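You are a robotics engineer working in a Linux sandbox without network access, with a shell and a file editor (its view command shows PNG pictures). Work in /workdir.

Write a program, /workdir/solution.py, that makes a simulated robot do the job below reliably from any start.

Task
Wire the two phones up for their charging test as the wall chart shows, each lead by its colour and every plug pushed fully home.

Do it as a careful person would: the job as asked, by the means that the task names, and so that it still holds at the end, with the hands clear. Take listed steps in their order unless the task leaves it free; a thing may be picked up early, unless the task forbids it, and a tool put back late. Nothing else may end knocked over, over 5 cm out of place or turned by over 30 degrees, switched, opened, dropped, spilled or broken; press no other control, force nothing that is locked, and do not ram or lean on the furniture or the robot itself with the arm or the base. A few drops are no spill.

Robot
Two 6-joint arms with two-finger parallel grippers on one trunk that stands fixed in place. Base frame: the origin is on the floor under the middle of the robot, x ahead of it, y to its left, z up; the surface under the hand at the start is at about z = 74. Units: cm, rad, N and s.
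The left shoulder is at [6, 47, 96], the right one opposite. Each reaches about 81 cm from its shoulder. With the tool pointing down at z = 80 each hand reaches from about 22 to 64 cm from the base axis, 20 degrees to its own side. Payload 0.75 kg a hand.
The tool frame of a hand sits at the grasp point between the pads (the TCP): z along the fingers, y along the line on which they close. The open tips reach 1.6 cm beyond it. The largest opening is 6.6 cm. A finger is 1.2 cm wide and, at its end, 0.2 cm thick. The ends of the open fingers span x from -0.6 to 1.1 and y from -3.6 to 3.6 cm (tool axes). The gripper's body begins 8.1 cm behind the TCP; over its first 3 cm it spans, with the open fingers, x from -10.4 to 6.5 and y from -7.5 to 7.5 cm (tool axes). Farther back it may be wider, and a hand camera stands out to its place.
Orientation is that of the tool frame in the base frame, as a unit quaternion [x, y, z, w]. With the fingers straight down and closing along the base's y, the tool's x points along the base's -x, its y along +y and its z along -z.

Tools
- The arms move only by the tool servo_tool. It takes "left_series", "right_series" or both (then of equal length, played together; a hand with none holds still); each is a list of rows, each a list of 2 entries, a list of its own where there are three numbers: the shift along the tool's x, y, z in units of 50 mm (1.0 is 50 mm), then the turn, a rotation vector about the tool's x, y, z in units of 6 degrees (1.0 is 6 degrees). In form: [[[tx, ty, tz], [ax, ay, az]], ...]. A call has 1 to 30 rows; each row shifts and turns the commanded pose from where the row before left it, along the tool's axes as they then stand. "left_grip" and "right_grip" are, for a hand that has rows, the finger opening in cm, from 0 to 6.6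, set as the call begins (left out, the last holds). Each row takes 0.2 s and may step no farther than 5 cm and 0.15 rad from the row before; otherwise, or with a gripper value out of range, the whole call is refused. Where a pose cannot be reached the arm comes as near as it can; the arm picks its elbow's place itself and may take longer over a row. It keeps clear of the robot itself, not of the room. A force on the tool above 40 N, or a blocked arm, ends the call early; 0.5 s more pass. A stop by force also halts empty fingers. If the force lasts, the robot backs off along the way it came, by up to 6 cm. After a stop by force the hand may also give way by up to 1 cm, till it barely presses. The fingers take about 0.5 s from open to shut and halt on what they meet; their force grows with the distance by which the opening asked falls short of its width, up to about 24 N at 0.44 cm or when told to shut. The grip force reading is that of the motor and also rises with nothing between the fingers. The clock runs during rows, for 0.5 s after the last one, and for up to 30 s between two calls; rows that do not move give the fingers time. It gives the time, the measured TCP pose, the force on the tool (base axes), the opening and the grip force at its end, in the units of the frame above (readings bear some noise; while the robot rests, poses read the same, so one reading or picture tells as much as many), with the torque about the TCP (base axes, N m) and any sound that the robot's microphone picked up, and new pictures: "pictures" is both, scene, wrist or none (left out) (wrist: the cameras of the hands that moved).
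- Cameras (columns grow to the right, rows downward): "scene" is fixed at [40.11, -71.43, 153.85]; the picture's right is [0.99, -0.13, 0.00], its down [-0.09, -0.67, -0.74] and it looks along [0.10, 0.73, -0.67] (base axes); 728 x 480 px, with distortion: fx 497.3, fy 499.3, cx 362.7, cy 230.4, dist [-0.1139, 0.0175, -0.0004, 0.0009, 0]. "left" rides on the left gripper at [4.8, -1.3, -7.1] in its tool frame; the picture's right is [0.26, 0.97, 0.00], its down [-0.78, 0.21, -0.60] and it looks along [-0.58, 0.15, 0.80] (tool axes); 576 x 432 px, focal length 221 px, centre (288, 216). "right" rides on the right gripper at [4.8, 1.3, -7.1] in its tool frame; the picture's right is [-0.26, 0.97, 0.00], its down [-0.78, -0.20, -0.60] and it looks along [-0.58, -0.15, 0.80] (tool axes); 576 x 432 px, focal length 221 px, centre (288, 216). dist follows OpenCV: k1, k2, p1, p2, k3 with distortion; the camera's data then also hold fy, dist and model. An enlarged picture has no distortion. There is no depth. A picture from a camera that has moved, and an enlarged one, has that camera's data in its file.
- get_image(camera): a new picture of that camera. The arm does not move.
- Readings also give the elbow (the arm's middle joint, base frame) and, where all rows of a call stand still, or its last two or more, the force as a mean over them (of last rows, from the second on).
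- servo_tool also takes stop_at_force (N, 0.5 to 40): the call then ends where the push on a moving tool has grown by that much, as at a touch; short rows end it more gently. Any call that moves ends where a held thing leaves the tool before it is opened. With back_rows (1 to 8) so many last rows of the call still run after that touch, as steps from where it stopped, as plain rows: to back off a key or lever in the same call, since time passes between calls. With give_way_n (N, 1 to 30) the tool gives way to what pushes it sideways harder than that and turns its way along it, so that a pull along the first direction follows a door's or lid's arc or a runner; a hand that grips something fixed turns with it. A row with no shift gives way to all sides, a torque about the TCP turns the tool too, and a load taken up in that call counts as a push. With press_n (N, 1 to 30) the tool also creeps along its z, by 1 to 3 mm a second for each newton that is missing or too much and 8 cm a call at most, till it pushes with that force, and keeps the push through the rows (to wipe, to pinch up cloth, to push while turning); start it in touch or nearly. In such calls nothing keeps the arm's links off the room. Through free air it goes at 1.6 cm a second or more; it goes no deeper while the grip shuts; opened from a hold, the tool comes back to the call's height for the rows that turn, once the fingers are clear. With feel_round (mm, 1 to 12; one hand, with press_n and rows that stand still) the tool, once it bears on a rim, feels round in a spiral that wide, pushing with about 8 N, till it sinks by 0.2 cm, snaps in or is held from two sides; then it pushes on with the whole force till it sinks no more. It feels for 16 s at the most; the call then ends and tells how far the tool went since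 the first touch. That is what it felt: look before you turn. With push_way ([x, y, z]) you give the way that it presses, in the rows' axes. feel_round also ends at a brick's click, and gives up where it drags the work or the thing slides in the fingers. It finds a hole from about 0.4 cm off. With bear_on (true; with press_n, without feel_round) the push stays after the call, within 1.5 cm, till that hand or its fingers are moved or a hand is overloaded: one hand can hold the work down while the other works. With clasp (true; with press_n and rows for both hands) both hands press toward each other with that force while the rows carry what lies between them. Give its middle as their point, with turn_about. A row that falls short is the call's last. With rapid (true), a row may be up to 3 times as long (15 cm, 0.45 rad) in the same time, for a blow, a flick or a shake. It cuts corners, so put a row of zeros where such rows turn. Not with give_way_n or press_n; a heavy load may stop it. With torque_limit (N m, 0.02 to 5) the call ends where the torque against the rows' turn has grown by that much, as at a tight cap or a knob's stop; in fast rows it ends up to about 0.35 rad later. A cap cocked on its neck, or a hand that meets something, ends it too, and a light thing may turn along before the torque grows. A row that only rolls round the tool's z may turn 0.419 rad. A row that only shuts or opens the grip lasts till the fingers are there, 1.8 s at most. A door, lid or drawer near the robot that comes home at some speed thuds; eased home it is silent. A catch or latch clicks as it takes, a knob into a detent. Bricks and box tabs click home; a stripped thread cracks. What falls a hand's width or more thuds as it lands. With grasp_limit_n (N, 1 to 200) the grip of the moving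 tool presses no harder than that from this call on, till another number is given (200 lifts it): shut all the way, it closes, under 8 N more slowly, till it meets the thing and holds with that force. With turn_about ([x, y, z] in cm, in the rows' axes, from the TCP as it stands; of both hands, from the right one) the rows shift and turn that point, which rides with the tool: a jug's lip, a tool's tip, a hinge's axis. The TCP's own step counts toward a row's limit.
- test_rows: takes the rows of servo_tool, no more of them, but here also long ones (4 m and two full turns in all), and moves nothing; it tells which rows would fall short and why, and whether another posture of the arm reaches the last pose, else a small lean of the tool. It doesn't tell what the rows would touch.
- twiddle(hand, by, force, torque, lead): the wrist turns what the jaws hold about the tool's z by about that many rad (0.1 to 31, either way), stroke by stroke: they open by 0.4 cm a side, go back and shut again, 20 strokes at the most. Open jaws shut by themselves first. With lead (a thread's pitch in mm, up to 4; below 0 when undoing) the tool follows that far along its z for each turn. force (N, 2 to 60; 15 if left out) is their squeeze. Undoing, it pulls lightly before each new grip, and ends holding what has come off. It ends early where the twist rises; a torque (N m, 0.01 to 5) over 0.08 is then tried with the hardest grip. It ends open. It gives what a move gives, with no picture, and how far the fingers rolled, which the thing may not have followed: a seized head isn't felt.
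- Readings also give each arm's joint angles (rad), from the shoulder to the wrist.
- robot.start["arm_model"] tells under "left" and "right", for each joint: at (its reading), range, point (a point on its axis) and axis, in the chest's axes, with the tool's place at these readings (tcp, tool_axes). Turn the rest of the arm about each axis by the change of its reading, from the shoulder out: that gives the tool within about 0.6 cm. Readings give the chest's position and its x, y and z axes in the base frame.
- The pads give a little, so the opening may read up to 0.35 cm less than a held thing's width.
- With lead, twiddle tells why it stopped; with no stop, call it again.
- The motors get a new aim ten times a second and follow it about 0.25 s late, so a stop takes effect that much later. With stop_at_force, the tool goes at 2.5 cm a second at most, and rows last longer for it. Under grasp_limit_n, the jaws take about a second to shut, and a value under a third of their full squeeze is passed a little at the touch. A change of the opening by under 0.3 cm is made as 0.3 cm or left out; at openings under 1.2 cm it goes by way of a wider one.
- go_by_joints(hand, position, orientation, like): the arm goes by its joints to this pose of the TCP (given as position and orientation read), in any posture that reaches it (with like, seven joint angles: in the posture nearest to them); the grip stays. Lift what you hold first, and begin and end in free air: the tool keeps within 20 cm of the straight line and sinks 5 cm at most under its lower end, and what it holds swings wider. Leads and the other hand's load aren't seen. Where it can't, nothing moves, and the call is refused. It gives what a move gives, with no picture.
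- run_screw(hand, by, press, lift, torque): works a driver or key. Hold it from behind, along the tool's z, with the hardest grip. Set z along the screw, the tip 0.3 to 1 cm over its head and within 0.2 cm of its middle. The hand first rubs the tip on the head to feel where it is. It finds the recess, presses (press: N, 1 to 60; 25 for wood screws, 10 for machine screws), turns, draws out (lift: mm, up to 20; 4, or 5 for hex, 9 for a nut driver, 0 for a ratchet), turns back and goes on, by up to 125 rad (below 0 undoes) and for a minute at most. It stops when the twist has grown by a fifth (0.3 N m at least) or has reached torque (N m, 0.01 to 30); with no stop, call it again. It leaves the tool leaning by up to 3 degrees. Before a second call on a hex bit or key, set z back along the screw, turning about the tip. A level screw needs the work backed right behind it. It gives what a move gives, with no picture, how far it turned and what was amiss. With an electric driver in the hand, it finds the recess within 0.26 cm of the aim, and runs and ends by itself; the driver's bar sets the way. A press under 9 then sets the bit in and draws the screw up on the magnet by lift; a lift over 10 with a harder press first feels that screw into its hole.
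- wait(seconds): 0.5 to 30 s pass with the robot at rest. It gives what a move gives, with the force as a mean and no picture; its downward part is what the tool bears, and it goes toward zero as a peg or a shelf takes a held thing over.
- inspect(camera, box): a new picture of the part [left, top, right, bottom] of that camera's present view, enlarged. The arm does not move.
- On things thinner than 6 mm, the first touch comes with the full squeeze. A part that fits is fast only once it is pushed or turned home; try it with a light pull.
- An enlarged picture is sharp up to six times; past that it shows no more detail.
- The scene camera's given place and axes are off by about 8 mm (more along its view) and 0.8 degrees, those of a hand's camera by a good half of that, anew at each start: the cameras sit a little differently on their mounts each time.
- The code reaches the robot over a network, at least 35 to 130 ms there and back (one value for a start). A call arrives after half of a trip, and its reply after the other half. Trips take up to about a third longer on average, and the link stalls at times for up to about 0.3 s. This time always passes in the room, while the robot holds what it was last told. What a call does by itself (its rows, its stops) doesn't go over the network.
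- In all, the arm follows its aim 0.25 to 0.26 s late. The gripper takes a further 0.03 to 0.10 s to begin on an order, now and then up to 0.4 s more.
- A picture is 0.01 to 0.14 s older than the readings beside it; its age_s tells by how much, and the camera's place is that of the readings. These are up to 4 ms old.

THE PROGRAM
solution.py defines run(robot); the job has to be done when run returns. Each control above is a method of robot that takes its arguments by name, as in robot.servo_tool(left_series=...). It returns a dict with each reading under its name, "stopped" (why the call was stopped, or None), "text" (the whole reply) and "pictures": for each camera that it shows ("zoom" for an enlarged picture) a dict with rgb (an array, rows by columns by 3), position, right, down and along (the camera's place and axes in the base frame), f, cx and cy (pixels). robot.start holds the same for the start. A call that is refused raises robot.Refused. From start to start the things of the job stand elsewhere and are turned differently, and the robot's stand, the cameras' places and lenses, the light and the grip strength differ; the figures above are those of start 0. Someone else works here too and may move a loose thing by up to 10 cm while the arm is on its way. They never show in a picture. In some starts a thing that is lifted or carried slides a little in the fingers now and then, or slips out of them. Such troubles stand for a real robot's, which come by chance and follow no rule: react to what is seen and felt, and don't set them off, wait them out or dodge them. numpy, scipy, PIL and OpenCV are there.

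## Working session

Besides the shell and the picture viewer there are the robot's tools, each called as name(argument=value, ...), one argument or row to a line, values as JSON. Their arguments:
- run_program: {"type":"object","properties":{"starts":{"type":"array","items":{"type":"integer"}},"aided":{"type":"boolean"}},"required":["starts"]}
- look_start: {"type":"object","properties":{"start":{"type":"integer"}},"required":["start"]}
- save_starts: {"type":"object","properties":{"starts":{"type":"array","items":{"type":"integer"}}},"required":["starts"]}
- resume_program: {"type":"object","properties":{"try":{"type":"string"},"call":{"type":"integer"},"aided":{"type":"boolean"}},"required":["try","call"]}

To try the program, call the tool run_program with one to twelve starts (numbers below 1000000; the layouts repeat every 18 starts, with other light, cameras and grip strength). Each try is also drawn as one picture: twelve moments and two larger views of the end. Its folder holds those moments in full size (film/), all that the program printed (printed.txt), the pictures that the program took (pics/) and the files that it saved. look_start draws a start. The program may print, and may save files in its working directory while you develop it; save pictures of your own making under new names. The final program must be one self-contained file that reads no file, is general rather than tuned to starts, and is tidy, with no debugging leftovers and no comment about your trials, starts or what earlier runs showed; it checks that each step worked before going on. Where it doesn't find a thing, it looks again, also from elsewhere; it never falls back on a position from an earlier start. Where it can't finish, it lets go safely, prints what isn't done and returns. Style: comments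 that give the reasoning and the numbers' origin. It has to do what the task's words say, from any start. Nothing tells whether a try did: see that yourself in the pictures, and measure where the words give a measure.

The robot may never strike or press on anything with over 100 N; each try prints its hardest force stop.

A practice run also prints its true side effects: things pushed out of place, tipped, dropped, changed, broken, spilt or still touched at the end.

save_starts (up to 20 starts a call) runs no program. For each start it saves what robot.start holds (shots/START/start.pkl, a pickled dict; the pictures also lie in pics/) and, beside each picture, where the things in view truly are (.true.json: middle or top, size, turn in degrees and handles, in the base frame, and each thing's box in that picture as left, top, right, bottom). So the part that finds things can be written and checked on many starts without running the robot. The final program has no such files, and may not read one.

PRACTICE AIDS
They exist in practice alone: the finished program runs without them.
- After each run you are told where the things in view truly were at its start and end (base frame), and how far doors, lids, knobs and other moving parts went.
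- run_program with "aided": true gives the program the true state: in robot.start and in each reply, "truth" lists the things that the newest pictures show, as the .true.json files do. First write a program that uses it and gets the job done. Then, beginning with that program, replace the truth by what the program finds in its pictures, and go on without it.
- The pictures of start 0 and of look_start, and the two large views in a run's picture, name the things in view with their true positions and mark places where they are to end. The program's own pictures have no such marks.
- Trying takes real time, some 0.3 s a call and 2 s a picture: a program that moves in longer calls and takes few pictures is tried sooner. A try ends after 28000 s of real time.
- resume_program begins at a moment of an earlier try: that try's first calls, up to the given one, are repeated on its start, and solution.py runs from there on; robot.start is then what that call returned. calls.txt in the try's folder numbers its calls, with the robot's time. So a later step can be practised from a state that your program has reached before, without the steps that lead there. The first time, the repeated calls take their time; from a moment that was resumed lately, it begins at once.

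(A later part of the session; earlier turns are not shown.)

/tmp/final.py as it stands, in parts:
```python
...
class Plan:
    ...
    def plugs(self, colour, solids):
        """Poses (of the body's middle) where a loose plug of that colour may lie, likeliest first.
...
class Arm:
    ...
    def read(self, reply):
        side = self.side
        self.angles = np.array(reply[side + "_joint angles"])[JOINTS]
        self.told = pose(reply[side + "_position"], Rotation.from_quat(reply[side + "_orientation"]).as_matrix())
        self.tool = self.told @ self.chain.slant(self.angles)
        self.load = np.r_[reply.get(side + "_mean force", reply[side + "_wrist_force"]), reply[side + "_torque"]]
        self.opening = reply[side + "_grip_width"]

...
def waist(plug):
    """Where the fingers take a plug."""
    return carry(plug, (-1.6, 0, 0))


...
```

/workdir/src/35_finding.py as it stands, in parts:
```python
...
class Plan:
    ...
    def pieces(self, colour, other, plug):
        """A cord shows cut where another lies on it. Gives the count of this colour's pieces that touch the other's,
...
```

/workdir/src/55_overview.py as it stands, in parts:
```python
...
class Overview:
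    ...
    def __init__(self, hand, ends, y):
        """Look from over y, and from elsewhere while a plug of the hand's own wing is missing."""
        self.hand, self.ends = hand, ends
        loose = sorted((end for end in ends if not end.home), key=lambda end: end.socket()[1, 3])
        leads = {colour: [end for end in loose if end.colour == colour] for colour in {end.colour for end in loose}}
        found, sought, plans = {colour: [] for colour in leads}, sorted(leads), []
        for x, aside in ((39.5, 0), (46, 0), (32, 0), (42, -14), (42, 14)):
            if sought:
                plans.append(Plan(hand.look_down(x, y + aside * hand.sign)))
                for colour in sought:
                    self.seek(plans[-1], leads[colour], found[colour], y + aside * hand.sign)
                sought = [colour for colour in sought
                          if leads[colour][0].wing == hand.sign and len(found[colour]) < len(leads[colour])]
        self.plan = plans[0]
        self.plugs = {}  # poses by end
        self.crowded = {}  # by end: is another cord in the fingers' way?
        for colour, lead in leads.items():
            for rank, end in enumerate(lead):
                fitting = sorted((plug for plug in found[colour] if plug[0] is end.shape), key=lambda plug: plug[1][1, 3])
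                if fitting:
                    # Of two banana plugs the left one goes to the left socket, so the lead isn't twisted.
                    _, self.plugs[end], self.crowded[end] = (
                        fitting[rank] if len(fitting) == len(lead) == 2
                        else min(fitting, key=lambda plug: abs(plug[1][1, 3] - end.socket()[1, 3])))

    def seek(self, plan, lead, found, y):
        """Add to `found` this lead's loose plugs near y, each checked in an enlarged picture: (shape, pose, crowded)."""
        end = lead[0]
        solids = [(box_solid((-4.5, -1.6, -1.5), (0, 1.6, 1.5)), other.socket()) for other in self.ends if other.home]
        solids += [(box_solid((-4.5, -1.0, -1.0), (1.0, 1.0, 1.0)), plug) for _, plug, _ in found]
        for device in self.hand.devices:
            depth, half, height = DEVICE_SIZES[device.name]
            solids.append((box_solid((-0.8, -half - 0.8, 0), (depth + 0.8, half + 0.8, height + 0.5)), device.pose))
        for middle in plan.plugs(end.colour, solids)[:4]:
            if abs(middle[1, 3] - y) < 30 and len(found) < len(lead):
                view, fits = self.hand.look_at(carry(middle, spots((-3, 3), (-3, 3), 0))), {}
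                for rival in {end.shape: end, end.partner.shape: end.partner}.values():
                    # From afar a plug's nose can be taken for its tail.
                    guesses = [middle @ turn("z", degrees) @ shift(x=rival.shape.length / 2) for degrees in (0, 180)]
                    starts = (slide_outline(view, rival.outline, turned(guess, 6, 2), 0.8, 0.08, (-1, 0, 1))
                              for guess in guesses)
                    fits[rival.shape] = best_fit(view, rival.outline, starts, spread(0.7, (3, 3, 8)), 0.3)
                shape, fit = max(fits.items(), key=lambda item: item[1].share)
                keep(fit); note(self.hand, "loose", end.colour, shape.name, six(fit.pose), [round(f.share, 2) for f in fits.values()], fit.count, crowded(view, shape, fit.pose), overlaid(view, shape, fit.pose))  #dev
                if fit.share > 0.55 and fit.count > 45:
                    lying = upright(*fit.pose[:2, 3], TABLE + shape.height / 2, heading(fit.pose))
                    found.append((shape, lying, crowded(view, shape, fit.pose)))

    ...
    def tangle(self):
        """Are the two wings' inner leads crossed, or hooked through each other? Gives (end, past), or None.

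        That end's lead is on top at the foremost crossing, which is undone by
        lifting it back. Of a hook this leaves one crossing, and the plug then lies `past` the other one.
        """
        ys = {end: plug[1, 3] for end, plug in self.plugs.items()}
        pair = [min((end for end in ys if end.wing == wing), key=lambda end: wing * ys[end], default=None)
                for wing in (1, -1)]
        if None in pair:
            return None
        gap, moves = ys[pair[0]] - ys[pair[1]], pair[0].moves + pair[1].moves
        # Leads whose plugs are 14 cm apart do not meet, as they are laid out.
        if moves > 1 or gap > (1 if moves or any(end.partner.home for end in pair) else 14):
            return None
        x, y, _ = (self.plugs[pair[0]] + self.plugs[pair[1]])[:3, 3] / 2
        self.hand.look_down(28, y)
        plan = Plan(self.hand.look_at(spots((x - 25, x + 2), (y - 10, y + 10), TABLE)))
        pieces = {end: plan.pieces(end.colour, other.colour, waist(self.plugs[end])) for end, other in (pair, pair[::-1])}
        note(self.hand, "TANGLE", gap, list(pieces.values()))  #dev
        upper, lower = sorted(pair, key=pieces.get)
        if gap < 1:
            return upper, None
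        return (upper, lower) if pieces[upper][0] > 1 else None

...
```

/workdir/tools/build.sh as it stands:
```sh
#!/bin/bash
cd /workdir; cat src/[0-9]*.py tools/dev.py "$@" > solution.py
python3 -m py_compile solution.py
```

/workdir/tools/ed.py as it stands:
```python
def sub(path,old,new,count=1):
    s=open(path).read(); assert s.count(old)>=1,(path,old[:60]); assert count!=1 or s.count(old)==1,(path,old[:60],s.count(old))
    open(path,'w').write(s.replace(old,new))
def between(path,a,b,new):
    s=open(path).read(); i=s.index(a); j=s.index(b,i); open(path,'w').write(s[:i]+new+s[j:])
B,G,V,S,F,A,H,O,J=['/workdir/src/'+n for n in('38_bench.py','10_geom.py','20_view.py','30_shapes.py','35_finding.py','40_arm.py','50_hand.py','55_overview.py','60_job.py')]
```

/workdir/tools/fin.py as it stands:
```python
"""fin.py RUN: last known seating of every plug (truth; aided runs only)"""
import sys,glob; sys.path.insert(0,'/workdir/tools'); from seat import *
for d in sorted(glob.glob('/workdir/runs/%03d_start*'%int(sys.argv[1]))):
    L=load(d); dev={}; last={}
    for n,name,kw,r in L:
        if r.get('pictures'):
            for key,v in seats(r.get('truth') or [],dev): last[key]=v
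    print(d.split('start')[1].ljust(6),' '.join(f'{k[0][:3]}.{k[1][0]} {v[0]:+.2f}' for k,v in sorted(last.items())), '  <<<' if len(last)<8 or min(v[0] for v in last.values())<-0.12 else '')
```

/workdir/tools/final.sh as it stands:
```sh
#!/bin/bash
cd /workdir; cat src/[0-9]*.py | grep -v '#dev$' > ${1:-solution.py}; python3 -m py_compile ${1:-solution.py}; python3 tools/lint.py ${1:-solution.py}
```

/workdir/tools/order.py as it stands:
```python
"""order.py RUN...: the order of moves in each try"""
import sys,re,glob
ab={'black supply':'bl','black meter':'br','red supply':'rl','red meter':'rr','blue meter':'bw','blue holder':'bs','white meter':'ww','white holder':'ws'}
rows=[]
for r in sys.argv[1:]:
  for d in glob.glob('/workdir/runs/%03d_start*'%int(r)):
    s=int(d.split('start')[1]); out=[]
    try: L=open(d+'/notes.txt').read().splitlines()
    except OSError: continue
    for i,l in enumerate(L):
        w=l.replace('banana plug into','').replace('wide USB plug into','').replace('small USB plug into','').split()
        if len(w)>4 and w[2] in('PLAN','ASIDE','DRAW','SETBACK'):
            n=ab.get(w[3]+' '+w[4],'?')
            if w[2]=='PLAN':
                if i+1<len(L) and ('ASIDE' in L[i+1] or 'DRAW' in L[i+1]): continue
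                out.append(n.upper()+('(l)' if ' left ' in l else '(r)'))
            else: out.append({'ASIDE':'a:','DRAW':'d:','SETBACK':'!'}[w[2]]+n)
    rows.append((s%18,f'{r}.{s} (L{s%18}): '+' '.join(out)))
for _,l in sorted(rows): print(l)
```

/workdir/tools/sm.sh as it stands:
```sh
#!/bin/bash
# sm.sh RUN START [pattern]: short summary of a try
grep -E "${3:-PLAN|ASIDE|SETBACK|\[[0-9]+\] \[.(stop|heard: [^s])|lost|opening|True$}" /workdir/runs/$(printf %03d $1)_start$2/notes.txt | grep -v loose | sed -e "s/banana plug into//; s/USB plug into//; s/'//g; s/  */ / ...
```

```bash
cd /workdir && cat > /tmp/e.py <<'EOF'
exec(open('tools/ed.py').read())
sub(O, """                fitting = sorted((plug for plug in found[colour] if plug[0] is end.shape), key=lambda plug: plug[1][1, 3])
""", """                fitting = [plug for plug in found[colour] if plug[0] is end.shape]
                fitting.sort(key=lambda plug: plug[1][1, 3])
""")
sub(O, '''"""Add to `found` this lead's loose plugs near y, each checked in an enlarged picture: (shape, pose, crowded)."""''',
 '''"""Add to `found` this lead's loose plugs near y, each checked in a close view: (shape, pose, crowded)."""''')
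sub(O, """        pieces = {end: plan.pieces(end.colour, other.colour, waist(self.plugs[end])) for end, other in (pair, pair[::-1])}
""", """        pieces = {end: plan.pieces(end.colour, other.colour, waist(self.plugs[end]))
                  for end, other in (pair, pair[::-1])}
""")
EOF
python3 /tmp/e.py; bash tools/final.sh /tmp/final.py; bash tools/build.sh; cp -r src old/src_036; cat tools/lint.py
```

```text
undefined set()
unused [] []
attrs never read set()
self-attrs undefined set()
long []
"""poor man's lint: undefined / unused global names, long lines"""
import ast,sys,builtins
src=open(sys.argv[1]).read(); T=ast.parse(src)
defs=set(dir(builtins)); 
for n in ast.walk(T):
    if isinstance(n,(ast.FunctionDef,ast.ClassDef)): defs.add(n.name)
    elif isinstance(n,ast.Name) and isinstance(n.ctx,ast.Store): defs.add(n.id)
    elif isinstance(n,ast.arg): defs.add(n.arg)
    elif isinstance(n,(ast.Import,ast.ImportFrom)): defs|={(a.asname or a.name).split('.')[0] for a in n.names}
    elif isinstance(n,ast.ExceptHandler) and n.name: defs.add(n.name)
used={n.id for n in ast.walk(T) if isinstance(n,ast.Name) and isinstance(n.ctx,ast.Load)}; attrs={n.attr for n in ast.walk(T) if isinstance(n,ast.Attribute) and isinstance(n.ctx,ast.Load)}
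print('undefined',used-defs)
print('unused',[n.name for n in ast.walk(T) if isinstance(n,(ast.FunctionDef,ast.ClassDef)) and n.name not in used|attrs and not n.name.startswith('__')],[t.id for n in T.body if isinstance(n,ast.Assign) for t in ast.walk(n.targets[0]) if isinstance(t,ast.Name) and t.id not in used])
print('attrs never read',{n.attr for n in ast.walk(T) if isinstance(n,ast.Attribute) and isinstance(n.ctx,ast.Store)}-attrs)
have={n.attr for n in ast.walk(T) if isinstance(n,ast.Attribute) and isinstance(n.ctx,ast.Store)}|defs
print('self-attrs undefined',{n.attr for n in ast.walk(T) if isinstance(n,ast.Attribute) and isinstance(n.value,ast.Name) and n.value.id in('self','hand','end','overview','helper','fit','view','other')}-have)
for f in ast.walk(T):
    if isinstance(f,ast.FunctionDef):
        u={n.id for n in ast.walk(f) if isinstance(n,ast.Name) and isinstance(n.ctx,ast.Load)}
        un=({n.id for n in ast.walk(f) if isinstance(n,ast.Name) and isinstance(n.ctx,ast.Store)}|{a.arg for a in f.args.args})-u-{'_','self'}
        if un: print(' unused in',f.name,un)
print('long',[i+1 for i,l in enumerate(src.split('\n')) if len(l)>120 and '#dev' not in l])
```

run_program(
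  starts=[6,24,34,35,31,43,38,39,44,46,47,42],
  aided=true,
)

```text
start 6: the program ran to its end; ended at 781 s after 534 calls; force stops 0; side effects: none; picture: runs/036_start6/film.png
truly, at the start (base frame, cm): red lead middle [31.5, -3.6, 74.3]; red banana plug middle [41.5, 5.6, 74.5], turned -62.0 degrees; red banana plug middle [42.5, -2.0, 74.6], turned -56.0 degrees; black lead middle [36.0, 22.8, 74.3]; black banana plug middle [46.5, 29.5, 74.5], turned -76.0 degrees; black banana plug middle [48.4, 21.7, 74.5], turned -76.0 degrees; blue lead middle [31.6, -8.0, 74.3]; blue wide usb plug middle [44.6, -8.5, 74.5], turned -105.0 degrees; blue small usb plug middle [40.2, -14.7, 74.4], turned -105.0 degrees; white lead middle [28.6, -32.8, 74.2]; white wide usb plug middle [37.7, -24.8, 74.5], turned -68.0 degrees; white small usb plug middle [40.7, -32.3, 74.4], turned -68.0 degrees; charge meter middle [58.0, 0.5, 78.8], turned -90.0 degrees; bench supply middle [67.1, 19.1, 81.5], turned -93.0 degrees; phone holder middle [57.7, -25.0, 76.3], turned -90.0 degrees
truly, at the end (base frame, cm): red lead middle [42.2, 12.3, 76.0]; red banana plug middle [56.4, 16.7, 78.0], turned -93.0 degrees; red banana plug middle [50.0, 3.5, 78.0], turned -90.0 degrees; black lead middle [42.5, 17.3, 76.0]; black banana plug middle [56.7, 22.7, 78.0], turned -93.0 degrees; black banana plug middle [50.0, 8.0, 78.0], turned -90.0 degrees; blue lead middle [39.3, -18.6, 76.0]; blue wide usb plug middle [49.6, -7.1, 78.0], turned -89.0 degrees; blue small usb plug middle [48.7, -30.5, 78.0], turned -91.0 degrees; white lead middle [38.6, -10.2, 76.1]; white wide usb plug middle [49.7, -2.3, 78.0], turned -89.0 degrees; white small usb plug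 middle [48.8, -19.5, 78.1], turned -90.0 degrees; phone holder middle [57.7, -25.0, 76.3], turned -90.0 degrees

start 24: the program ran to its end; ended at 853 s after 577 calls; force stops 0; side effects: none; picture: runs/036_start24/film.png
truly, at the start (base frame, cm): red lead middle [31.5, -3.6, 74.3]; red banana plug middle [41.5, 5.6, 74.5], turned -62.0 degrees; red banana plug middle [42.5, -2.0, 74.6], turned -56.0 degrees; black lead middle [36.0, 22.8, 74.3]; black banana plug middle [46.5, 29.5, 74.5], turned -76.0 degrees; black banana plug middle [48.4, 21.7, 74.5], turned -76.0 degrees; blue lead middle [31.6, -8.0, 74.3]; blue wide usb plug middle [44.6, -8.5, 74.5], turned -105.0 degrees; blue small usb plug middle [40.2, -14.7, 74.4], turned -105.0 degrees; white lead middle [28.6, -32.8, 74.2]; white wide usb plug middle [37.7, -24.8, 74.5], turned -68.0 degrees; white small usb plug middle [40.7, -32.3, 74.4], turned -68.0 degrees; charge meter middle [58.0, 0.5, 78.8], turned -90.0 degrees; bench supply middle [67.1, 19.1, 81.5], turned -93.0 degrees
truly, at the end (base frame, cm): red lead middle [42.2, 12.3, 76.0]; red banana plug middle [56.4, 16.7, 78.0], turned -93.0 degrees; red banana plug middle [50.0, 3.5, 78.0], turned -90.0 degrees; black lead middle [42.5, 17.3, 76.0]; black banana plug middle [56.7, 22.7, 78.0], turned -93.0 degrees; black banana plug middle [50.0, 8.0, 78.0], turned -90.0 degrees; blue lead middle [39.3, -18.4, 76.0]; blue wide usb plug middle [49.7, -7.0, 78.0], turned -90.0 degrees; blue small usb plug middle [48.7, -30.4, 78.0], turned -92.0 degrees; white lead middle [38.6, -10.1, 76.0]; white wide usb plug middle [49.7, -2.3, 78.0], turned -90.0 degrees; white small usb plug middle [48.8, -19.5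, 78.0], turned -90.0 degrees; phone holder middle [57.7, -25.0, 76.3], turned -90.0 degrees

start 34: the program ran to its end; ended at 896 s after 621 calls; force stops 0; side effects: none; picture: runs/036_start34/film.png
truly, at the start (base frame, cm): red lead middle [29.9, 0.9, 74.4]; red banana plug middle [36.8, 10.1, 74.5], turned -63.0 degrees; red banana plug middle [43.3, 3.5, 74.5], turned -63.0 degrees; black lead middle [30.2, 22.8, 74.3]; black banana plug middle [41.4, 28.3, 74.5], turned -82.0 degrees; black banana plug middle [42.5, 20.4, 74.5], turned -82.0 degrees; blue lead middle [26.6, -3.0, 74.3]; blue wide usb plug middle [38.7, -4.1, 74.6], turned -112.0 degrees; blue small usb plug middle [35.3, -11.2, 74.4], turned -114.0 degrees; white lead middle [34.5, -20.6, 74.2]; white wide usb plug middle [46.6, -20.7, 74.5], turned -110.0 degrees; white small usb plug middle [43.9, -28.2, 74.4], turned -110.0 degrees; bench supply middle [60.9, 20.6, 81.5], turned -89.0 degrees; charge meter middle [58.0, 0.7, 78.8], turned -100.0 degrees; phone holder middle [61.8, -24.1, 76.3], turned -97.0 degrees
truly, at the end (base frame, cm): red lead middle [39.0, 11.8, 76.1]; red banana plug middle [50.4, 17.4, 78.0], turned -89.0 degrees; red banana plug middle [50.7, 5.0, 78.0], turned -100.0 degrees; black lead middle [39.4, 16.5, 76.2]; black banana plug middle [50.3, 23.4, 78.0], turned -89.0 degrees; black banana plug middle [51.5, 9.5, 78.0], turned -100.0 degrees; blue lead middle [40.9, -16.9, 75.9]; blue wide usb plug middle [48.5, -5.3, 78.0], turned -100.0 degrees; blue small usb plug middle [52.6, -28.8, 78.0], turned -97.0 degrees; white lead middle [41.1, -9.3, 76.1]; white wide usb plug middle [49.3, -0.6, 78.0], turned -100.0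 degrees; white small usb plug middle [53.8, -17.8, 78.0], turned -96.0 degrees; bench supply middle [60.9, 20.6, 81.5], turned -89.0 degrees

start 35: the program ran to its end; ended at 777 s after 530 calls; force stops 0; side effects: none; picture: runs/036_start35/film.png
truly, at the start (base frame, cm): red lead middle [34.5, 1.5, 74.3]; red banana plug middle [46.4, 5.3, 74.5], turned -91.0 degrees; red banana plug middle [46.3, -2.7, 74.5], turned -91.0 degrees; black lead middle [34.2, 27.6, 74.3]; black banana plug middle [46.7, 26.7, 74.5], turned -113.0 degrees; black banana plug middle [43.6, 19.3, 74.5], turned -113.0 degrees; blue lead middle [34.1, -8.3, 74.4]; blue wide usb plug middle [46.0, -6.1, 74.5], turned -101.0 degrees; blue small usb plug middle [44.4, -13.9, 74.4], turned -101.0 degrees; white lead middle [25.6, -13.5, 74.2]; white wide usb plug middle [37.6, -12.0, 74.5], turned -102.0 degrees; white small usb plug middle [36.0, -19.8, 74.4], turned -102.0 degrees; phone holder middle [56.0, -22.9, 76.3], turned -89.0 degrees; charge meter middle [58.0, 0.5, 78.8], turned -90.0 degrees; bench supply middle [61.8, 18.7, 81.5], turned -89.0 degrees
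truly, at the end (base frame, cm): red lead middle [39.1, 9.9, 76.0]; red banana plug middle [51.2, 15.5, 78.0], turned -89.0 degrees; red banana plug middle [50.0, 3.5, 78.0], turned -90.0 degrees; black lead middle [39.1, 15.0, 76.1]; black banana plug middle [51.1, 21.5, 78.0], turned -89.0 degrees; black banana plug middle [50.0, 8.0, 78.0], turned -90.0 degrees; blue lead middle [39.1, -15.3, 75.9]; blue wide usb plug middle [49.7, -7.0, 78.0], turned -89.0 degrees; blue small usb plug middle [47.1, -28.5, 78.0], turned -91.0 degrees; white lead middle [38.0, -10.2, 75.8]; white wide usb plug middle [49.7, -2.3, 78.0], turned -90.0 degrees; white small usb plug middle [46.9, -17.5, 78.1], turned -89.0 degrees; phone holder middle [56.0, -22.9, 76.3], turned -89.0 degrees

start 31: the program ran to its end; ended at 805 s after 535 calls; force stops 0; side effects: none; picture: runs/036_start31/film.png
truly, at the start (base frame, cm): red lead middle [31.0, -2.3, 74.3]; red banana plug middle [42.2, 3.4, 74.5], turned -82.0 degrees; red banana plug middle [43.2, -4.4, 74.5], turned -80.0 degrees; black lead middle [31.0, 24.7, 74.3]; black banana plug middle [42.8, 28.7, 74.5], turned -90.0 degrees; black banana plug middle [42.8, 20.7, 74.5], turned -90.0 degrees; blue lead middle [27.5, -11.9, 74.3]; blue wide usb plug middle [38.3, -3.9, 74.5], turned -62.0 degrees; blue small usb plug middle [38.0, -12.1, 74.4], turned -68.0 degrees; white lead middle [30.3, -25.1, 74.2]; white wide usb plug middle [42.4, -25.8, 74.5], turned -113.0 degrees; white small usb plug middle [39.3, -33.2, 74.4], turned -113.0 degrees; charge meter middle [58.0, 0.5, 78.8], turned -90.0 degrees; bench supply middle [65.9, 19.6, 81.5], turned -86.0 degrees; phone holder middle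 [56.7, -23.3, 76.3], turned -91.0 degrees
truly, at the end (base frame, cm): red lead middle [41.6, 11.3, 76.3]; red banana plug middle [55.6, 15.8, 78.0], turned -86.0 degrees; red banana plug middle [50.0, 3.5, 78.0], turned -90.0 degrees; black lead middle [41.4, 16.1, 76.0]; black banana plug middle [55.1, 21.8, 78.0], turned -86.0 degrees; black banana plug middle [50.0, 8.0, 78.0], turned -90.0 degrees; blue lead middle [38.5, -17.3, 76.0]; blue wide usb plug middle [49.7, -7.0, 78.0], turned -90.0 degrees; blue small usb plug middle [47.6, -28.6, 78.0], turned -93.0 degrees; white lead middle [38.0, -8.8, 76.0]; white wide usb plug middle [49.7, -2.3, 78.0], turned -90.0 degrees; white small usb plug middle [47.8, -17.6, 78.0], turned -91.0 degrees; phone holder middle [56.7, -23.3, 76.3], turned -91.0 degrees

start 43: the program ran to its end; ended at 790 s after 537 calls; force stops 0; side effects: none; picture: runs/036_start43/film.png
truly, at the start (base frame, cm): red lead middle [32.0, -6.8, 74.3]; red banana plug middle [43.3, -1.9, 74.5], turned -90.0 degrees; red banana plug middle [44.3, -9.8, 74.5], turned -85.0 degrees; black lead middle [30.2, 11.9, 74.3]; black banana plug middle [42.4, 14.3, 74.5], turned -98.0 degrees; black banana plug middle [41.4, 6.4, 74.5], turned -98.0 degrees; blue lead middle [25.8, -8.0, 74.3]; blue wide usb plug middle [38.1, -7.2, 74.5], turned -106.0 degrees; blue small usb plug middle [35.6, -14.7, 74.4], turned -102.0 degrees; white lead middle [30.9, -25.2, 74.2]; white wide usb plug middle [42.9, -23.6, 74.5], turned -102.0 degrees; white small usb plug middle [41.2, -31.5, 74.4], turned -102.0 degrees; phone holder middle [57.5, -29.4, 76.3], turned -92.0 degrees; bench supply middle [60.5, 14.4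, 81.5], turned -92.0 degrees; charge meter middle [58.1, -4.5, 78.8], turned -87.0 degrees
truly, at the end (base frame, cm): red lead middle [38.4, 4.7, 76.2]; red banana plug middle [49.8, 11.9, 78.0], turned -92.0 degrees; red banana plug middle [49.9, -1.9, 78.0], turned -87.0 degrees; black lead middle [38.6, 10.4, 76.0]; black banana plug middle [50.0, 17.9, 78.0], turned -92.0 degrees; black banana plug middle [49.6, 2.6, 78.0], turned -87.0 degrees; blue lead middle [39.2, -23.2, 76.0]; blue wide usb plug middle [50.2, -12.5, 78.0], turned -86.0 degrees; blue small usb plug middle [48.4, -34.6, 78.0], turned -94.0 degrees; white lead middle [38.6, -14.9, 76.1]; white wide usb plug middle [49.9, -7.8, 78.0], turned -86.0 degrees; white small usb plug middle [48.8, -23.7, 78.0], turned -92.0 degrees; phone holder middle [57.5, -29.4, 76.3], turned -92.0 degrees

start 38: the program ran to its end; ended at 883 s after 615 calls; force stops 0; side effects: none; picture: runs/036_start38/film.png
truly, at the start (base frame, cm): red lead middle [29.6, 0.0, 74.3]; red banana plug middle [41.8, -2.6, 74.5], turned -121.0 degrees; red banana plug middle [37.7, -9.5, 74.5], turned -121.0 degrees; black lead middle [34.0, 10.6, 74.3]; black banana plug middle [46.4, 11.9, 74.5], turned -103.0 degrees; black banana plug middle [44.7, 4.1, 74.5], turned -103.0 degrees; blue lead middle [27.1, -17.4, 74.2]; blue wide usb plug middle [39.0, -15.1, 74.5], turned -99.0 degrees; blue small usb plug middle [37.8, -23.0, 74.4], turned -99.0 degrees; white lead middle [30.0, -33.2, 74.2]; white wide usb plug middle [41.6, -29.6, 74.5], turned -92.0 degrees; white small usb plug middle [41.3, -37.6, 74.4], turned -92.0 degrees; charge meter middle [58.0, -9.5, 78.8], turned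 -90.0 degrees; bench supply middle [63.8, 11.0, 81.5], turned -77.0 degrees; phone holder middle [61.3, -33.0, 76.3], turned -98.0 degrees
truly, at the end (base frame, cm): red lead middle [40.7, 0.0, 76.3]; red banana plug middle [54.1, 5.7, 78.0], turned -77.0 degrees; red banana plug middle [50.0, -6.5, 78.0], turned -90.0 degrees; black lead middle [40.0, 4.8, 76.0]; black banana plug middle [52.8, 11.5, 78.0], turned -77.0 degrees; black banana plug middle [50.0, -2.0, 78.0], turned -90.0 degrees; blue lead middle [40.3, -27.2, 76.0]; blue wide usb plug middle [49.7, -17.0, 78.0], turned -90.0 degrees; blue small usb plug middle [51.7, -37.1, 78.0], turned -99.0 degrees; white lead middle [40.6, -19.8, 76.2]; white wide usb plug middle [49.7, -12.3, 78.0], turned -89.0 degrees; white small usb plug middle [53.2, -26.3, 78.0], turned -98.0 degrees; phone holder middle [61.3, -33.0, 76.3], turned -98.0 degrees

start 39: the program ran to its end; ended at 897 s after 616 calls; force stops 0; side effects: none; picture: runs/036_start39/film.png
truly, at the start (base frame, cm): red lead middle [32.9, 20.5, 74.3]; red banana plug middle [45.3, 21.3, 74.5], turned -105.0 degrees; red banana plug middle [43.2, 13.6, 74.5], turned -105.0 degrees; black lead middle [26.1, 30.7, 74.3]; black banana plug middle [38.0, 34.4, 74.5], turned -91.0 degrees; black banana plug middle [37.8, 26.4, 74.5], turned -91.0 degrees; blue lead middle [31.0, -5.9, 74.2]; blue wide usb plug middle [42.4, -1.9, 74.5], turned -90.0 degrees; blue small usb plug middle [42.4, -9.9, 74.4], turned -90.0 degrees; white lead middle [28.3, -17.2, 74.2]; white wide usb plug middle [40.1, -14.4, 74.5], turned -96.0 degrees; white small usb plug middle [39.2, -22.4, 74.4], turned -96.0 degrees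; bench supply middle [61.7, 30.6, 81.5], turned -83.0 degrees; charge meter middle [60.5, 9.2, 78.8], turned -88.0 degrees; phone holder middle [58.5, -14.9, 76.3], turned -86.0 degrees
truly, at the end (base frame, cm): red lead middle [40.6, 18.1, 76.1]; red banana plug middle [51.6, 26.3, 78.0], turned -83.0 degrees; red banana plug middle [52.3, 11.9, 78.0], turned -88.0 degrees; black lead middle [40.3, 23.6, 76.1]; black banana plug middle [50.9, 32.2, 78.0], turned -83.0 degrees; black banana plug middle [52.2, 16.4, 78.0], turned -88.0 degrees; blue lead middle [41.2, -9.5, 75.9]; blue wide usb plug middle [52.4, 1.3, 78.0], turned -87.0 degrees; blue small usb plug middle [50.0, -21.0, 78.0], turned -88.0 degrees; white lead middle [40.3, -0.6, 76.0]; white wide usb plug middle [52.2, 6.1, 78.0], turned -87.0 degrees; white small usb plug middle [49.3, -10.0, 78.0], turned -86.0 degrees; bench supply middle [61.8, 30.6, 81.5], turned -83.0 degrees

start 44: the program ran to its end; ended at 688 s after 488 calls; force stops 0; side effects: none; picture: runs/036_start44/film.png
truly, at the start (base frame, cm): red lead middle [36.1, 14.1, 74.3]; red banana plug middle [48.4, 16.0, 74.5], turned -100.0 degrees; red banana plug middle [47.0, 8.1, 74.5], turned -100.0 degrees; black lead middle [34.7, 27.6, 74.3]; black banana plug middle [45.8, 33.4, 74.5], turned -81.0 degrees; black banana plug middle [47.0, 25.5, 74.5], turned -81.0 degrees; blue lead middle [33.9, -2.8, 74.2]; blue wide usb plug middle [46.0, -3.7, 74.5], turned -114.0 degrees; blue small usb plug middle [42.7, -11.0, 74.4], turned -114.0 degrees; white lead middle [34.5, -16.9, 74.2]; white wide usb plug middle [46.3, -19.3, 74.5], turned -121.0 degrees; white small usb plug middle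 [42.2, -26.2, 74.4], turned -121.0 degrees; phone holder middle [61.8, -19.3, 76.3], turned -95.0 degrees; charge meter middle [62.0, 5.0, 78.8], turned -85.0 degrees
truly, at the end (base frame, cm): red lead middle [43.8, 13.9, 76.0]; red banana plug middle [56.7, 20.5, 78.0], turned -82.0 degrees; red banana plug middle [53.7, 7.3, 78.0], turned -85.0 degrees; black lead middle [43.3, 18.9, 76.0]; black banana plug middle [55.8, 26.5, 78.0], turned -82.0 degrees; black banana plug middle [53.3, 11.8, 78.0], turned -85.0 degrees; blue lead middle [43.1, -13.2, 76.0]; blue wide usb plug middle [54.4, -3.2, 78.0], turned -84.0 degrees; blue small usb plug middle [52.5, -24.0, 78.0], turned -95.0 degrees; white lead middle [42.8, -5.0, 76.0]; white wide usb plug middle [53.9, 1.4, 78.0], turned -84.0 degrees; white small usb plug middle [53.3, -13.1, 78.0], turned -94.0 degrees

start 46: the program ran to its end; ended at 847 s after 589 calls; force stops 0; side effects: none; picture: runs/036_start46/film.png
truly, at the start (base frame, cm): red lead middle [33.1, -4.9, 74.4]; red banana plug middle [45.0, -1.0, 74.5], turned -88.0 degrees; red banana plug middle [44.9, -9.0, 74.5], turned -91.0 degrees; black lead middle [31.9, 3.2, 74.4]; black banana plug middle [39.6, 13.0, 74.5], turned -55.0 degrees; black banana plug middle [43.9, 6.2, 74.5], turned -59.0 degrees; blue lead middle [39.6, -24.8, 74.2]; blue wide usb plug middle [49.6, -18.1, 74.5], turned -76.0 degrees; blue small usb plug middle [51.6, -25.8, 74.4], turned -76.0 degrees; white lead middle [37.1, -40.4, 74.2]; white wide usb plug middle [46.1, -32.3, 74.5], turned -67.0 degrees; white small usb plug middle [49.2, -39.6, 74.4], turned -67.0 degrees; charge meter middle [60.6, -10.0, 78.8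], turned -90.0 degrees; phone holder middle [65.0, -34.0, 76.3], turned -99.0 degrees
truly, at the end (base frame, cm): red lead middle [42.7, -0.1, 76.2]; red banana plug middle [55.6, 5.4, 78.0], turned -82.0 degrees; red banana plug middle [52.6, -7.0, 78.0], turned -90.0 degrees; black lead middle [42.4, 3.4, 76.0]; black banana plug middle [54.7, 11.3, 78.0], turned -81.0 degrees; black banana plug middle [52.6, -2.5, 78.0], turned -90.0 degrees; blue lead middle [43.5, -28.1, 76.0]; blue wide usb plug middle [52.3, -17.6, 78.0], turned -89.0 degrees; blue small usb plug middle [55.3, -38.1, 78.0], turned -100.0 degrees; white lead middle [43.9, -20.9, 76.1]; white wide usb plug middle [52.3, -12.9, 78.0], turned -90.0 degrees; white small usb plug middle [57.0, -27.3, 78.0], turned -99.0 degrees

start 47: the program ran to its end; ended at 767 s after 507 calls; force stops 0; side effects: none; picture: runs/036_start47/film.png
truly, at the start (base frame, cm): red lead middle [32.4, 0.4, 74.3]; red banana plug middle [43.8, 5.5, 74.5], turned -85.0 degrees; red banana plug middle [44.5, -2.5, 74.5], turned -85.0 degrees; black lead middle [31.1, 18.5, 74.3]; black banana plug middle [42.4, 23.7, 74.5], turned -84.0 degrees; black banana plug middle [43.2, 15.7, 74.5], turned -84.0 degrees; blue lead middle [30.5, -18.1, 74.2]; blue wide usb plug middle [37.2, -8.1, 74.5], turned -53.0 degrees; blue small usb plug middle [42.0, -14.5, 74.4], turned -53.0 degrees; white lead middle [31.0, -29.6, 74.2]; white wide usb plug middle [42.4, -25.6, 74.5], turned -90.0 degrees; white small usb plug middle [42.4, -33.6, 74.4], turned -90.0 degrees; charge meter middle [57.5, -0.8, 78.8], turned -87.0 degrees; bench supply middle [60.6, 22.0, 81.5], turned -70.0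 degrees
truly, at the end (base frame, cm): red lead middle [39.2, 7.8, 76.3]; red banana plug middle [51.7, 15.5, 78.0], turned -70.0 degrees; red banana plug middle [49.3, 1.7, 78.0], turned -87.0 degrees; black lead middle [38.1, 12.7, 76.0]; black banana plug middle [49.6, 21.1, 78.0], turned -70.0 degrees; black banana plug middle [49.1, 6.2, 78.0], turned -87.0 degrees; blue lead middle [40.9, -20.3, 76.0]; blue wide usb plug middle [49.7, -8.8, 78.0], turned -86.0 degrees; blue small usb plug middle [52.6, -30.1, 78.0], turned -90.0 degrees; white lead middle [40.1, -12.2, 76.0]; white wide usb plug middle [49.4, -4.1, 78.0], turned -86.0 degrees; white small usb plug middle [52.4, -19.1, 78.0], turned -89.0 degrees; bench supply middle [60.6, 22.0, 81.5], turned -70.0 degrees

start 42: the program ran to its end; ended at 869 s after 569 calls; force stops 0; side effects: none; picture: runs/036_start42/film.png
truly, at the start (base frame, cm): red lead middle [31.5, -3.6, 74.3]; red banana plug middle [41.5, 5.6, 74.5], turned -62.0 degrees; red banana plug middle [42.5, -2.0, 74.6], turned -56.0 degrees; black lead middle [36.0, 22.8, 74.3]; black banana plug middle [46.5, 29.5, 74.5], turned -76.0 degrees; black banana plug middle [48.4, 21.7, 74.5], turned -76.0 degrees; blue lead middle [31.6, -8.0, 74.3]; blue wide usb plug middle [44.6, -8.5, 74.5], turned -105.0 degrees; blue small usb plug middle [40.2, -14.7, 74.4], turned -105.0 degrees; white lead middle [28.6, -32.8, 74.2]; white wide usb plug middle [37.7, -24.8, 74.5], turned -68.0 degrees; white small usb plug middle [40.7, -32.3, 74.4], turned -68.0 degrees; charge meter middle [58.0, 0.5, 78.8], turned -90.0 degrees; bench supply middle [67.1, 19.1, 81.5], turned -93.0 degrees; phone holder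 middle [57.7, -25.0, 76.3], turned -90.0 degrees
truly, at the end (base frame, cm): red lead middle [42.2, 12.3, 76.0]; red banana plug middle [56.4, 16.7, 78.0], turned -93.0 degrees; red banana plug middle [50.0, 3.5, 78.0], turned -90.0 degrees; black lead middle [42.5, 17.4, 76.0]; black banana plug middle [56.7, 22.7, 78.0], turned -94.0 degrees; black banana plug middle [50.0, 8.0, 78.0], turned -90.0 degrees; blue lead middle [39.3, -18.5, 76.0]; blue wide usb plug middle [49.7, -7.0, 78.0], turned -90.0 degrees; blue small usb plug middle [48.7, -30.4, 78.0], turned -92.0 degrees; white lead middle [38.7, -10.0, 76.0]; white wide usb plug middle [49.7, -2.3, 78.0], turned -90.0 degrees; white small usb plug middle [48.8, -19.5, 78.0], turned -90.0 degrees; phone holder middle [57.7, -25.0, 76.3], turned -90.0 degrees
```

```bash
cd /workdir; for s in 6 24 42 34 35 31 43 38 39 44 46 47; do echo "== $s"; cat runs/036_start$s/printed.txt | tail -3 | cut -c1-150; bash tools/sm.sh 36 $s 'TANGLE|SETBACK|MISS|stop|pop|lost|opening|thud' | cut -c1-170; done
```

```text
== 6
55 R TANGLE 7.4 [(np.int64(2), np.float64(24.099999999999923)), (np.int64(2), np.float64(36.39999999999981))]
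91 R TANGLE -3.43 [(np.int64(2), np.float64(21.849999999999945)), (np.int64(1), np.float64(21.39999999999995))]
== 24
55 R TANGLE 7.41 [(np.int64(2), np.float64(23.949999999999925)), (np.int64(2), np.float64(36.39999999999981))]
92 R TANGLE -3.46 [(np.int64(2), np.float64(21.849999999999945)), (np.int64(1), np.float64(21.24999999999995))]
253 L MISS the tip slid past the hole
364 R MISS the plug does not go in
== 42
55 R TANGLE 7.39 [(np.int64(2), np.float64(23.949999999999925)), (np.int64(2), np.float64(36.39999999999981))]
89 R TANGLE -3.58 [(np.int64(2), np.float64(21.849999999999945)), (np.int64(1), np.float64(21.24999999999995))]
395 R MISS the tip slid past the hole
== 34
55 R TANGLE 8.65 [(np.int64(2), np.float64(33.99999999999983)), (np.int64(2), np.float64(25.299999999999912))]
84 R TANGLE -2.88 [(np.int64(1), np.float64(22.14999999999994)), (np.int64(2), np.float64(23.649999999999928))]
== 35
66 L TANGLE 9.45 [(np.int64(0), np.float64(33.399999999999835)), (np.int64(0), np.float64(27.399999999999892))]
== 31
68 L TANGLE -1.01 [(np.int64(2), np.float64(35.499999999999815)), (np.int64(1), np.float64(20.34999999999996))]
== 43
66 L TANGLE -2.17 [(np.int64(2), np.float64(37.4499999999998)), (np.int64(1), np.float64(18.09999999999998))]
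== 38
57 R TANGLE 5.23 [(np.int64(0), np.float64(22.14999999999994)), (np.int64(0), np.float64(21.39999999999995))]
270 L opening 1.36
272 L SETBACK red supply PLUS a cord is caught in the fingers
== 39
385 L SETBACK black meter MINUS the plug has slid too far in the fingers
== 44
57 R TANGLE 12.33 [(np.int64(0), np.float64(42.849999999999746)), (np.int64(0), np.float64(26.4999999999999))]
== 46
55 R TANGLE 8.84 [(np.int64(0), np.float64(24.54999999999992)), (np.int64(0), np.float64(31.149999999999856))]
143 L SETBACK white wide meter OUT A the plug has slid too far in the fingers
170 L TANGLE 11.33 [(np.int64(2), np.float64(24.54999999999992)), (np.int64(0), np.float64(43.44999999999974))]
== 47
57 R TANGLE 4.98 [(np.int64(0), np.float64(24.699999999999918)), (np.int64(0), np.float64(23.949999999999925))]
```

```bash
cd /workdir && python3 tools/order.py 36; python3 tools/fin.py 36; cat /tmp/s.py; python3 /tmp/s.py 36
```

```text
36.38 (L2): BW(r) WW(r) BL(l) a:br a:rl !rl a:ws BS(r) WS(r) a:br BR(l) a:rl RR(r) RL(l)
36.39 (L3): BW(l) a:ww WW(l) RR(l) RL(l) BL(l) BR(l) !br BR(l) a:ws a:ws BS(r) WS(r)
36.24 (L6): a:rr a:bw RL(l) RR(l) BR(l) BL(l) BW(r) WW(r) a:ws BS(r) WS(r)
36.42 (L6): a:rr a:bw RL(l) RR(l) BR(l) BL(l) BW(r) WW(r) a:ws a:ws BS(r) WS(r)
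36.6 (L6): a:rr a:bw RL(l) RR(l) BR(l) BL(l) BW(r) WW(r) a:ws BS(r) WS(r)
36.43 (L7): a:bw BL(l) RL(l) RR(l) BR(l) BW(r) a:ww WW(r) a:ws BS(r) WS(r)
36.44 (L8): BW(r) WW(r) RR(l) RL(l) BR(l) BL(l) a:ws BS(r) WS(r)
36.46 (L10): BW(r) WW(r) !ww RR(r) WW(r) a:ws BS(r) WS(r) a:br RL(l) BR(l) BL(l)
36.47 (L11): BW(r) RL(l) RR(l) BL(l) WW(r) d:br BR(l) a:ws BS(r) WS(r)
36.31 (L13): a:bw BR(l) BL(l) a:bw RL(l) RR(l) BW(r) WW(r) a:ws BS(r) WS(r)
36.34 (L16): a:bw a:rr BW(l) RL(l) RR(l) BR(l) BL(l) a:bs WW(r) a:ws BS(r) WS(r)
36.35 (L17): RL(l) RR(l) BR(l) BL(l) a:ww a:ww BW(r) WW(r) a:ws BS(r) WS(r)
24     bla.m +0.05 bla.s -0.07 blu.h -0.10 blu.m +0.05 red.m +0.05 red.s -0.06 whi.h -0.00 whi.m +0.05 
31     bla.m +0.05 bla.s -0.02 blu.h -0.11 blu.m +0.05 red.m +0.05 red.s +0.06 whi.h -0.10 whi.m +0.05 
34     bla.m +0.02 bla.s +0.05 blu.h +0.03 blu.m -0.06 red.m +0.02 red.s +0.05 whi.h +0.08 whi.m -0.09 
35     bla.m +0.05 bla.s -0.05 blu.h -0.10 blu.m +0.05 red.m +0.05 red.s -0.05 whi.h -0.10 whi.m +0.05 
38     bla.m +0.05 bla.s -0.01 blu.h -0.04 blu.m +0.05 red.m +0.05 red.s -0.04 whi.h -0.05 whi.m +0.05 
39     bla.m +0.01 bla.s -0.02 blu.h -0.00 blu.m -0.02 red.m -0.05 red.s -0.05 whi.h +0.06 whi.m -0.05 
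42     bla.m +0.05 bla.s -0.07 blu.h -0.10 blu.m +0.05 red.m +0.05 red.s -0.06 whi.h -0.00 whi.m +0.05 
43     bla.m -0.07 bla.s -0.07 blu.h -0.01 blu.m +0.04 red.m -0.00 red.s +0.05 whi.h +0.01 whi.m -0.01 
44     bla.m -0.02 bla.s +0.01 blu.h +0.05 blu.m +0.06 red.m -0.02 red.s +0.07 whi.h -0.11 whi.m -0.03 
46     bla.m -0.05 bla.s +0.05 blu.h -0.05 blu.m -0.05 red.m -0.05 red.s +0.02 whi.h -0.07 whi.m -0.05 
47     bla.m +0.06 bla.s -0.04 blu.h +0.00 blu.m -0.09 red.m -0.06 red.s +0.01 whi.h -0.00 whi.m -0.06 
6      bla.m +0.05 bla.s -0.07 blu.h -0.10 blu.m -0.05 red.m +0.05 red.s -0.06 whi.h -0.00 whi.m +0.05 
import glob,re,numpy as np,sys
np.set_printoptions(precision=2,suppress=True,linewidth=200)
R={}
for d in sorted(glob.glob('runs/0%s_*'%sys.argv[1])):
    for l in open(d+'/notes.txt'):
        if 'SEATED' in l:
            w=l.split(); k=(w[3],re.search(r'into (\w+)',l).group(1))
            v=[float(x) for x in re.findall(r'-?\d+\.?\d*',l[l.index('['):])]
            R.setdefault(k,[]).append((d.split('start')[1],w[0],v))
for k,X in sorted(R.items()):
    print(k,'depth',np.array([x[2][0] for x in X]),'\n      yaw',np.array([x[2][5] for x in X]),'\n      pitch',np.array([x[2][4] for x in X]),'\n      share',np.array([x[2][6] for x in X]))
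print([x[0] for x in X])
('black', 'meter') depth [-0.07 -0.01 -0.02 -0.02 -0.03 -0.02 -0.01 -0.01 -0.02 -0.03 -0.01  0.   -0.03] 
      yaw [ 0.5  1.   1.1  0.9  0.6  0.1  0.4  1.  -0.   1.1  0.2  0.9  0.4] 
      pitch [-0.2 -0.1 -0.2 -0.2 -0.  -0.3 -0.1 -0.   0.1 -0.2 -0.1 -0.1  0.1] 
      share [0.97 0.86 0.93 0.97 0.95 0.85 0.93 0.95 0.98 0.86 0.9  0.96 0.97]
('black', 'supply') depth [0.03 0.05 0.07 0.05 0.05 0.05 0.01 0.07 0.06 0.06 0.06 0.04 0.04] 
      yaw [ 0.6  0.5  0.7  1.2  0.4 -0.   1.   0.2  0.6  0.4  0.4  0.1  0.5] 
      pitch [-0.3 -0.3 -0.  -0.   0.1 -0.1  0.2 -0.5  0.1 -0.4 -0.5 -0.2 -0.4] 
      share [0.83 0.94 0.94 0.95 0.97 0.93 0.92 0.75 0.78 0.95 0.94 0.88 0.7 ]
('blue', 'holder') depth [-0.04 -0.01 -0.22 -0.23 -0.01 -0.08 -0.01 -0.06 -0.08 -0.03 -0.03 -0.11 -0.04 -0.04] 
      yaw [-1.8 -1.6 -2.6 -2.6 -0.4 -2.1 -0.9 -1.7 -1.4 -1.8 -0.  -1.8 -0.4 -0.8] 
      pitch [ 0.   0.  -1.8 -1.1 -1.6  0.4 -0.1  0.5  0.6  0.8  0.6  1.8  0.3  0.1] 
      share [0.98 0.98 0.94 1.   1.   0.98 0.98 1.   0.97 1.   1.   1.   0.91 0.98]
('blue', 'meter') depth [ 0.01  0.01 -0.01  0.03 -0.02  0.03 -0.01 -0.03 -0.03  0.    0.01  0.01 -0.01] 
      yaw [0.4 0.7 0.7 0.8 1.  0.8 1.2 0.6 0.8 0.8 1.3 0.8 1.5] 
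      pitch [-3.3 -2.9 -2.7 -3.  -3.1 -3.8 -3.3 -3.3 -2.6 -3.3 -3.5 -4.9 -3.4] 
      share [1.   1.   1.   1.   1.   1.   0.99 1.   1.   0.99 1.   0.99 1.  ]
('red', 'meter') depth [-0.06 -0.02 -0.   -0.01 -0.03 -0.02 -0.05 -0.02 -0.01 -0.03 -0.02 -0.02 -0.05] 
      yaw [-0.1 -0.1  0.3  0.4  0.1  0.3 -0.2 -0.2 -0.4 -0.1 -0.2  0.2 -0.1] 
      pitch [-0.2 -0.4 -0.7 -0.6 -0.1 -0.1 -0.1 -0.3 -0.2 -0.1 -0.3 -0.3 -0.2] 
      share [0.86 0.93 0.97 1.   1.   1.   0.91 0.92 0.94 0.91 1.   0.93 0.9 ]
('red', 'supply') depth [0.06 0.04 0.06 0.07 0.03 0.04 0.06 0.07 0.06 0.06 0.05 0.05 0.06] 
      yaw [ 0.5 -0.1 -0.1 -0.2  0.4 -0.3 -0.   0.   0.2  0.5  0.2 -0.3  0.7] 
      pitch [-0.  -0.  -0.1  0.   0.1 -0.  -0.1 -0.3 -0.3  0.1 -0.2 -0.  -0. ] 
      share [0.91 0.96 0.93 0.89 1.   0.94 0.91 0.94 0.93 0.95 0.93 0.91 0.79]
('white', 'holder') depth [-0.02  0.03 -0.02 -0.02 -0.05 -0.   -0.05 -0.05  0.03 -0.04 -0.03 -0.07 -0.06] 
      yaw [ 0.7  0.2  0.3  0.1  0.3  0.6 -0.2  0.   0.   1.2  0.   0.1  0.2] 
      pitch [ 1.8  0.9 -0.   0.1  2.2  1.5  1.5  1.4  1.5  1.8  0.8  1.   2.9] 
      share [1.   1.   1.   0.95 1.   0.96 1.   1.   1.   1.   1.   1.   1.  ]
('white', 'meter') depth [-0.05 -0.06 -0.07 -0.09 -0.13 -0.06 -0.07 -0.05 -0.1  -0.08 -0.09 -0.08 -0.09] 
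      yaw [0.4 0.3 0.5 0.3 0.2 1.1 0.7 0.5 0.6 1.1 0.7 0.3 0.7] 
      pitch [-2.7 -2.3 -2.4 -2.3 -2.4 -3.2 -3.4 -2.8 -1.8 -3.  -2.7 -2.8 -2.5] 
      share [0.99 1.   1.   1.   1.   1.   1.   1.   1.   1.   1.   0.99 1.  ]
['24', '31', '34', '34', '35', '38', '39', '42', '43', '44', '46', '47', '6']
```

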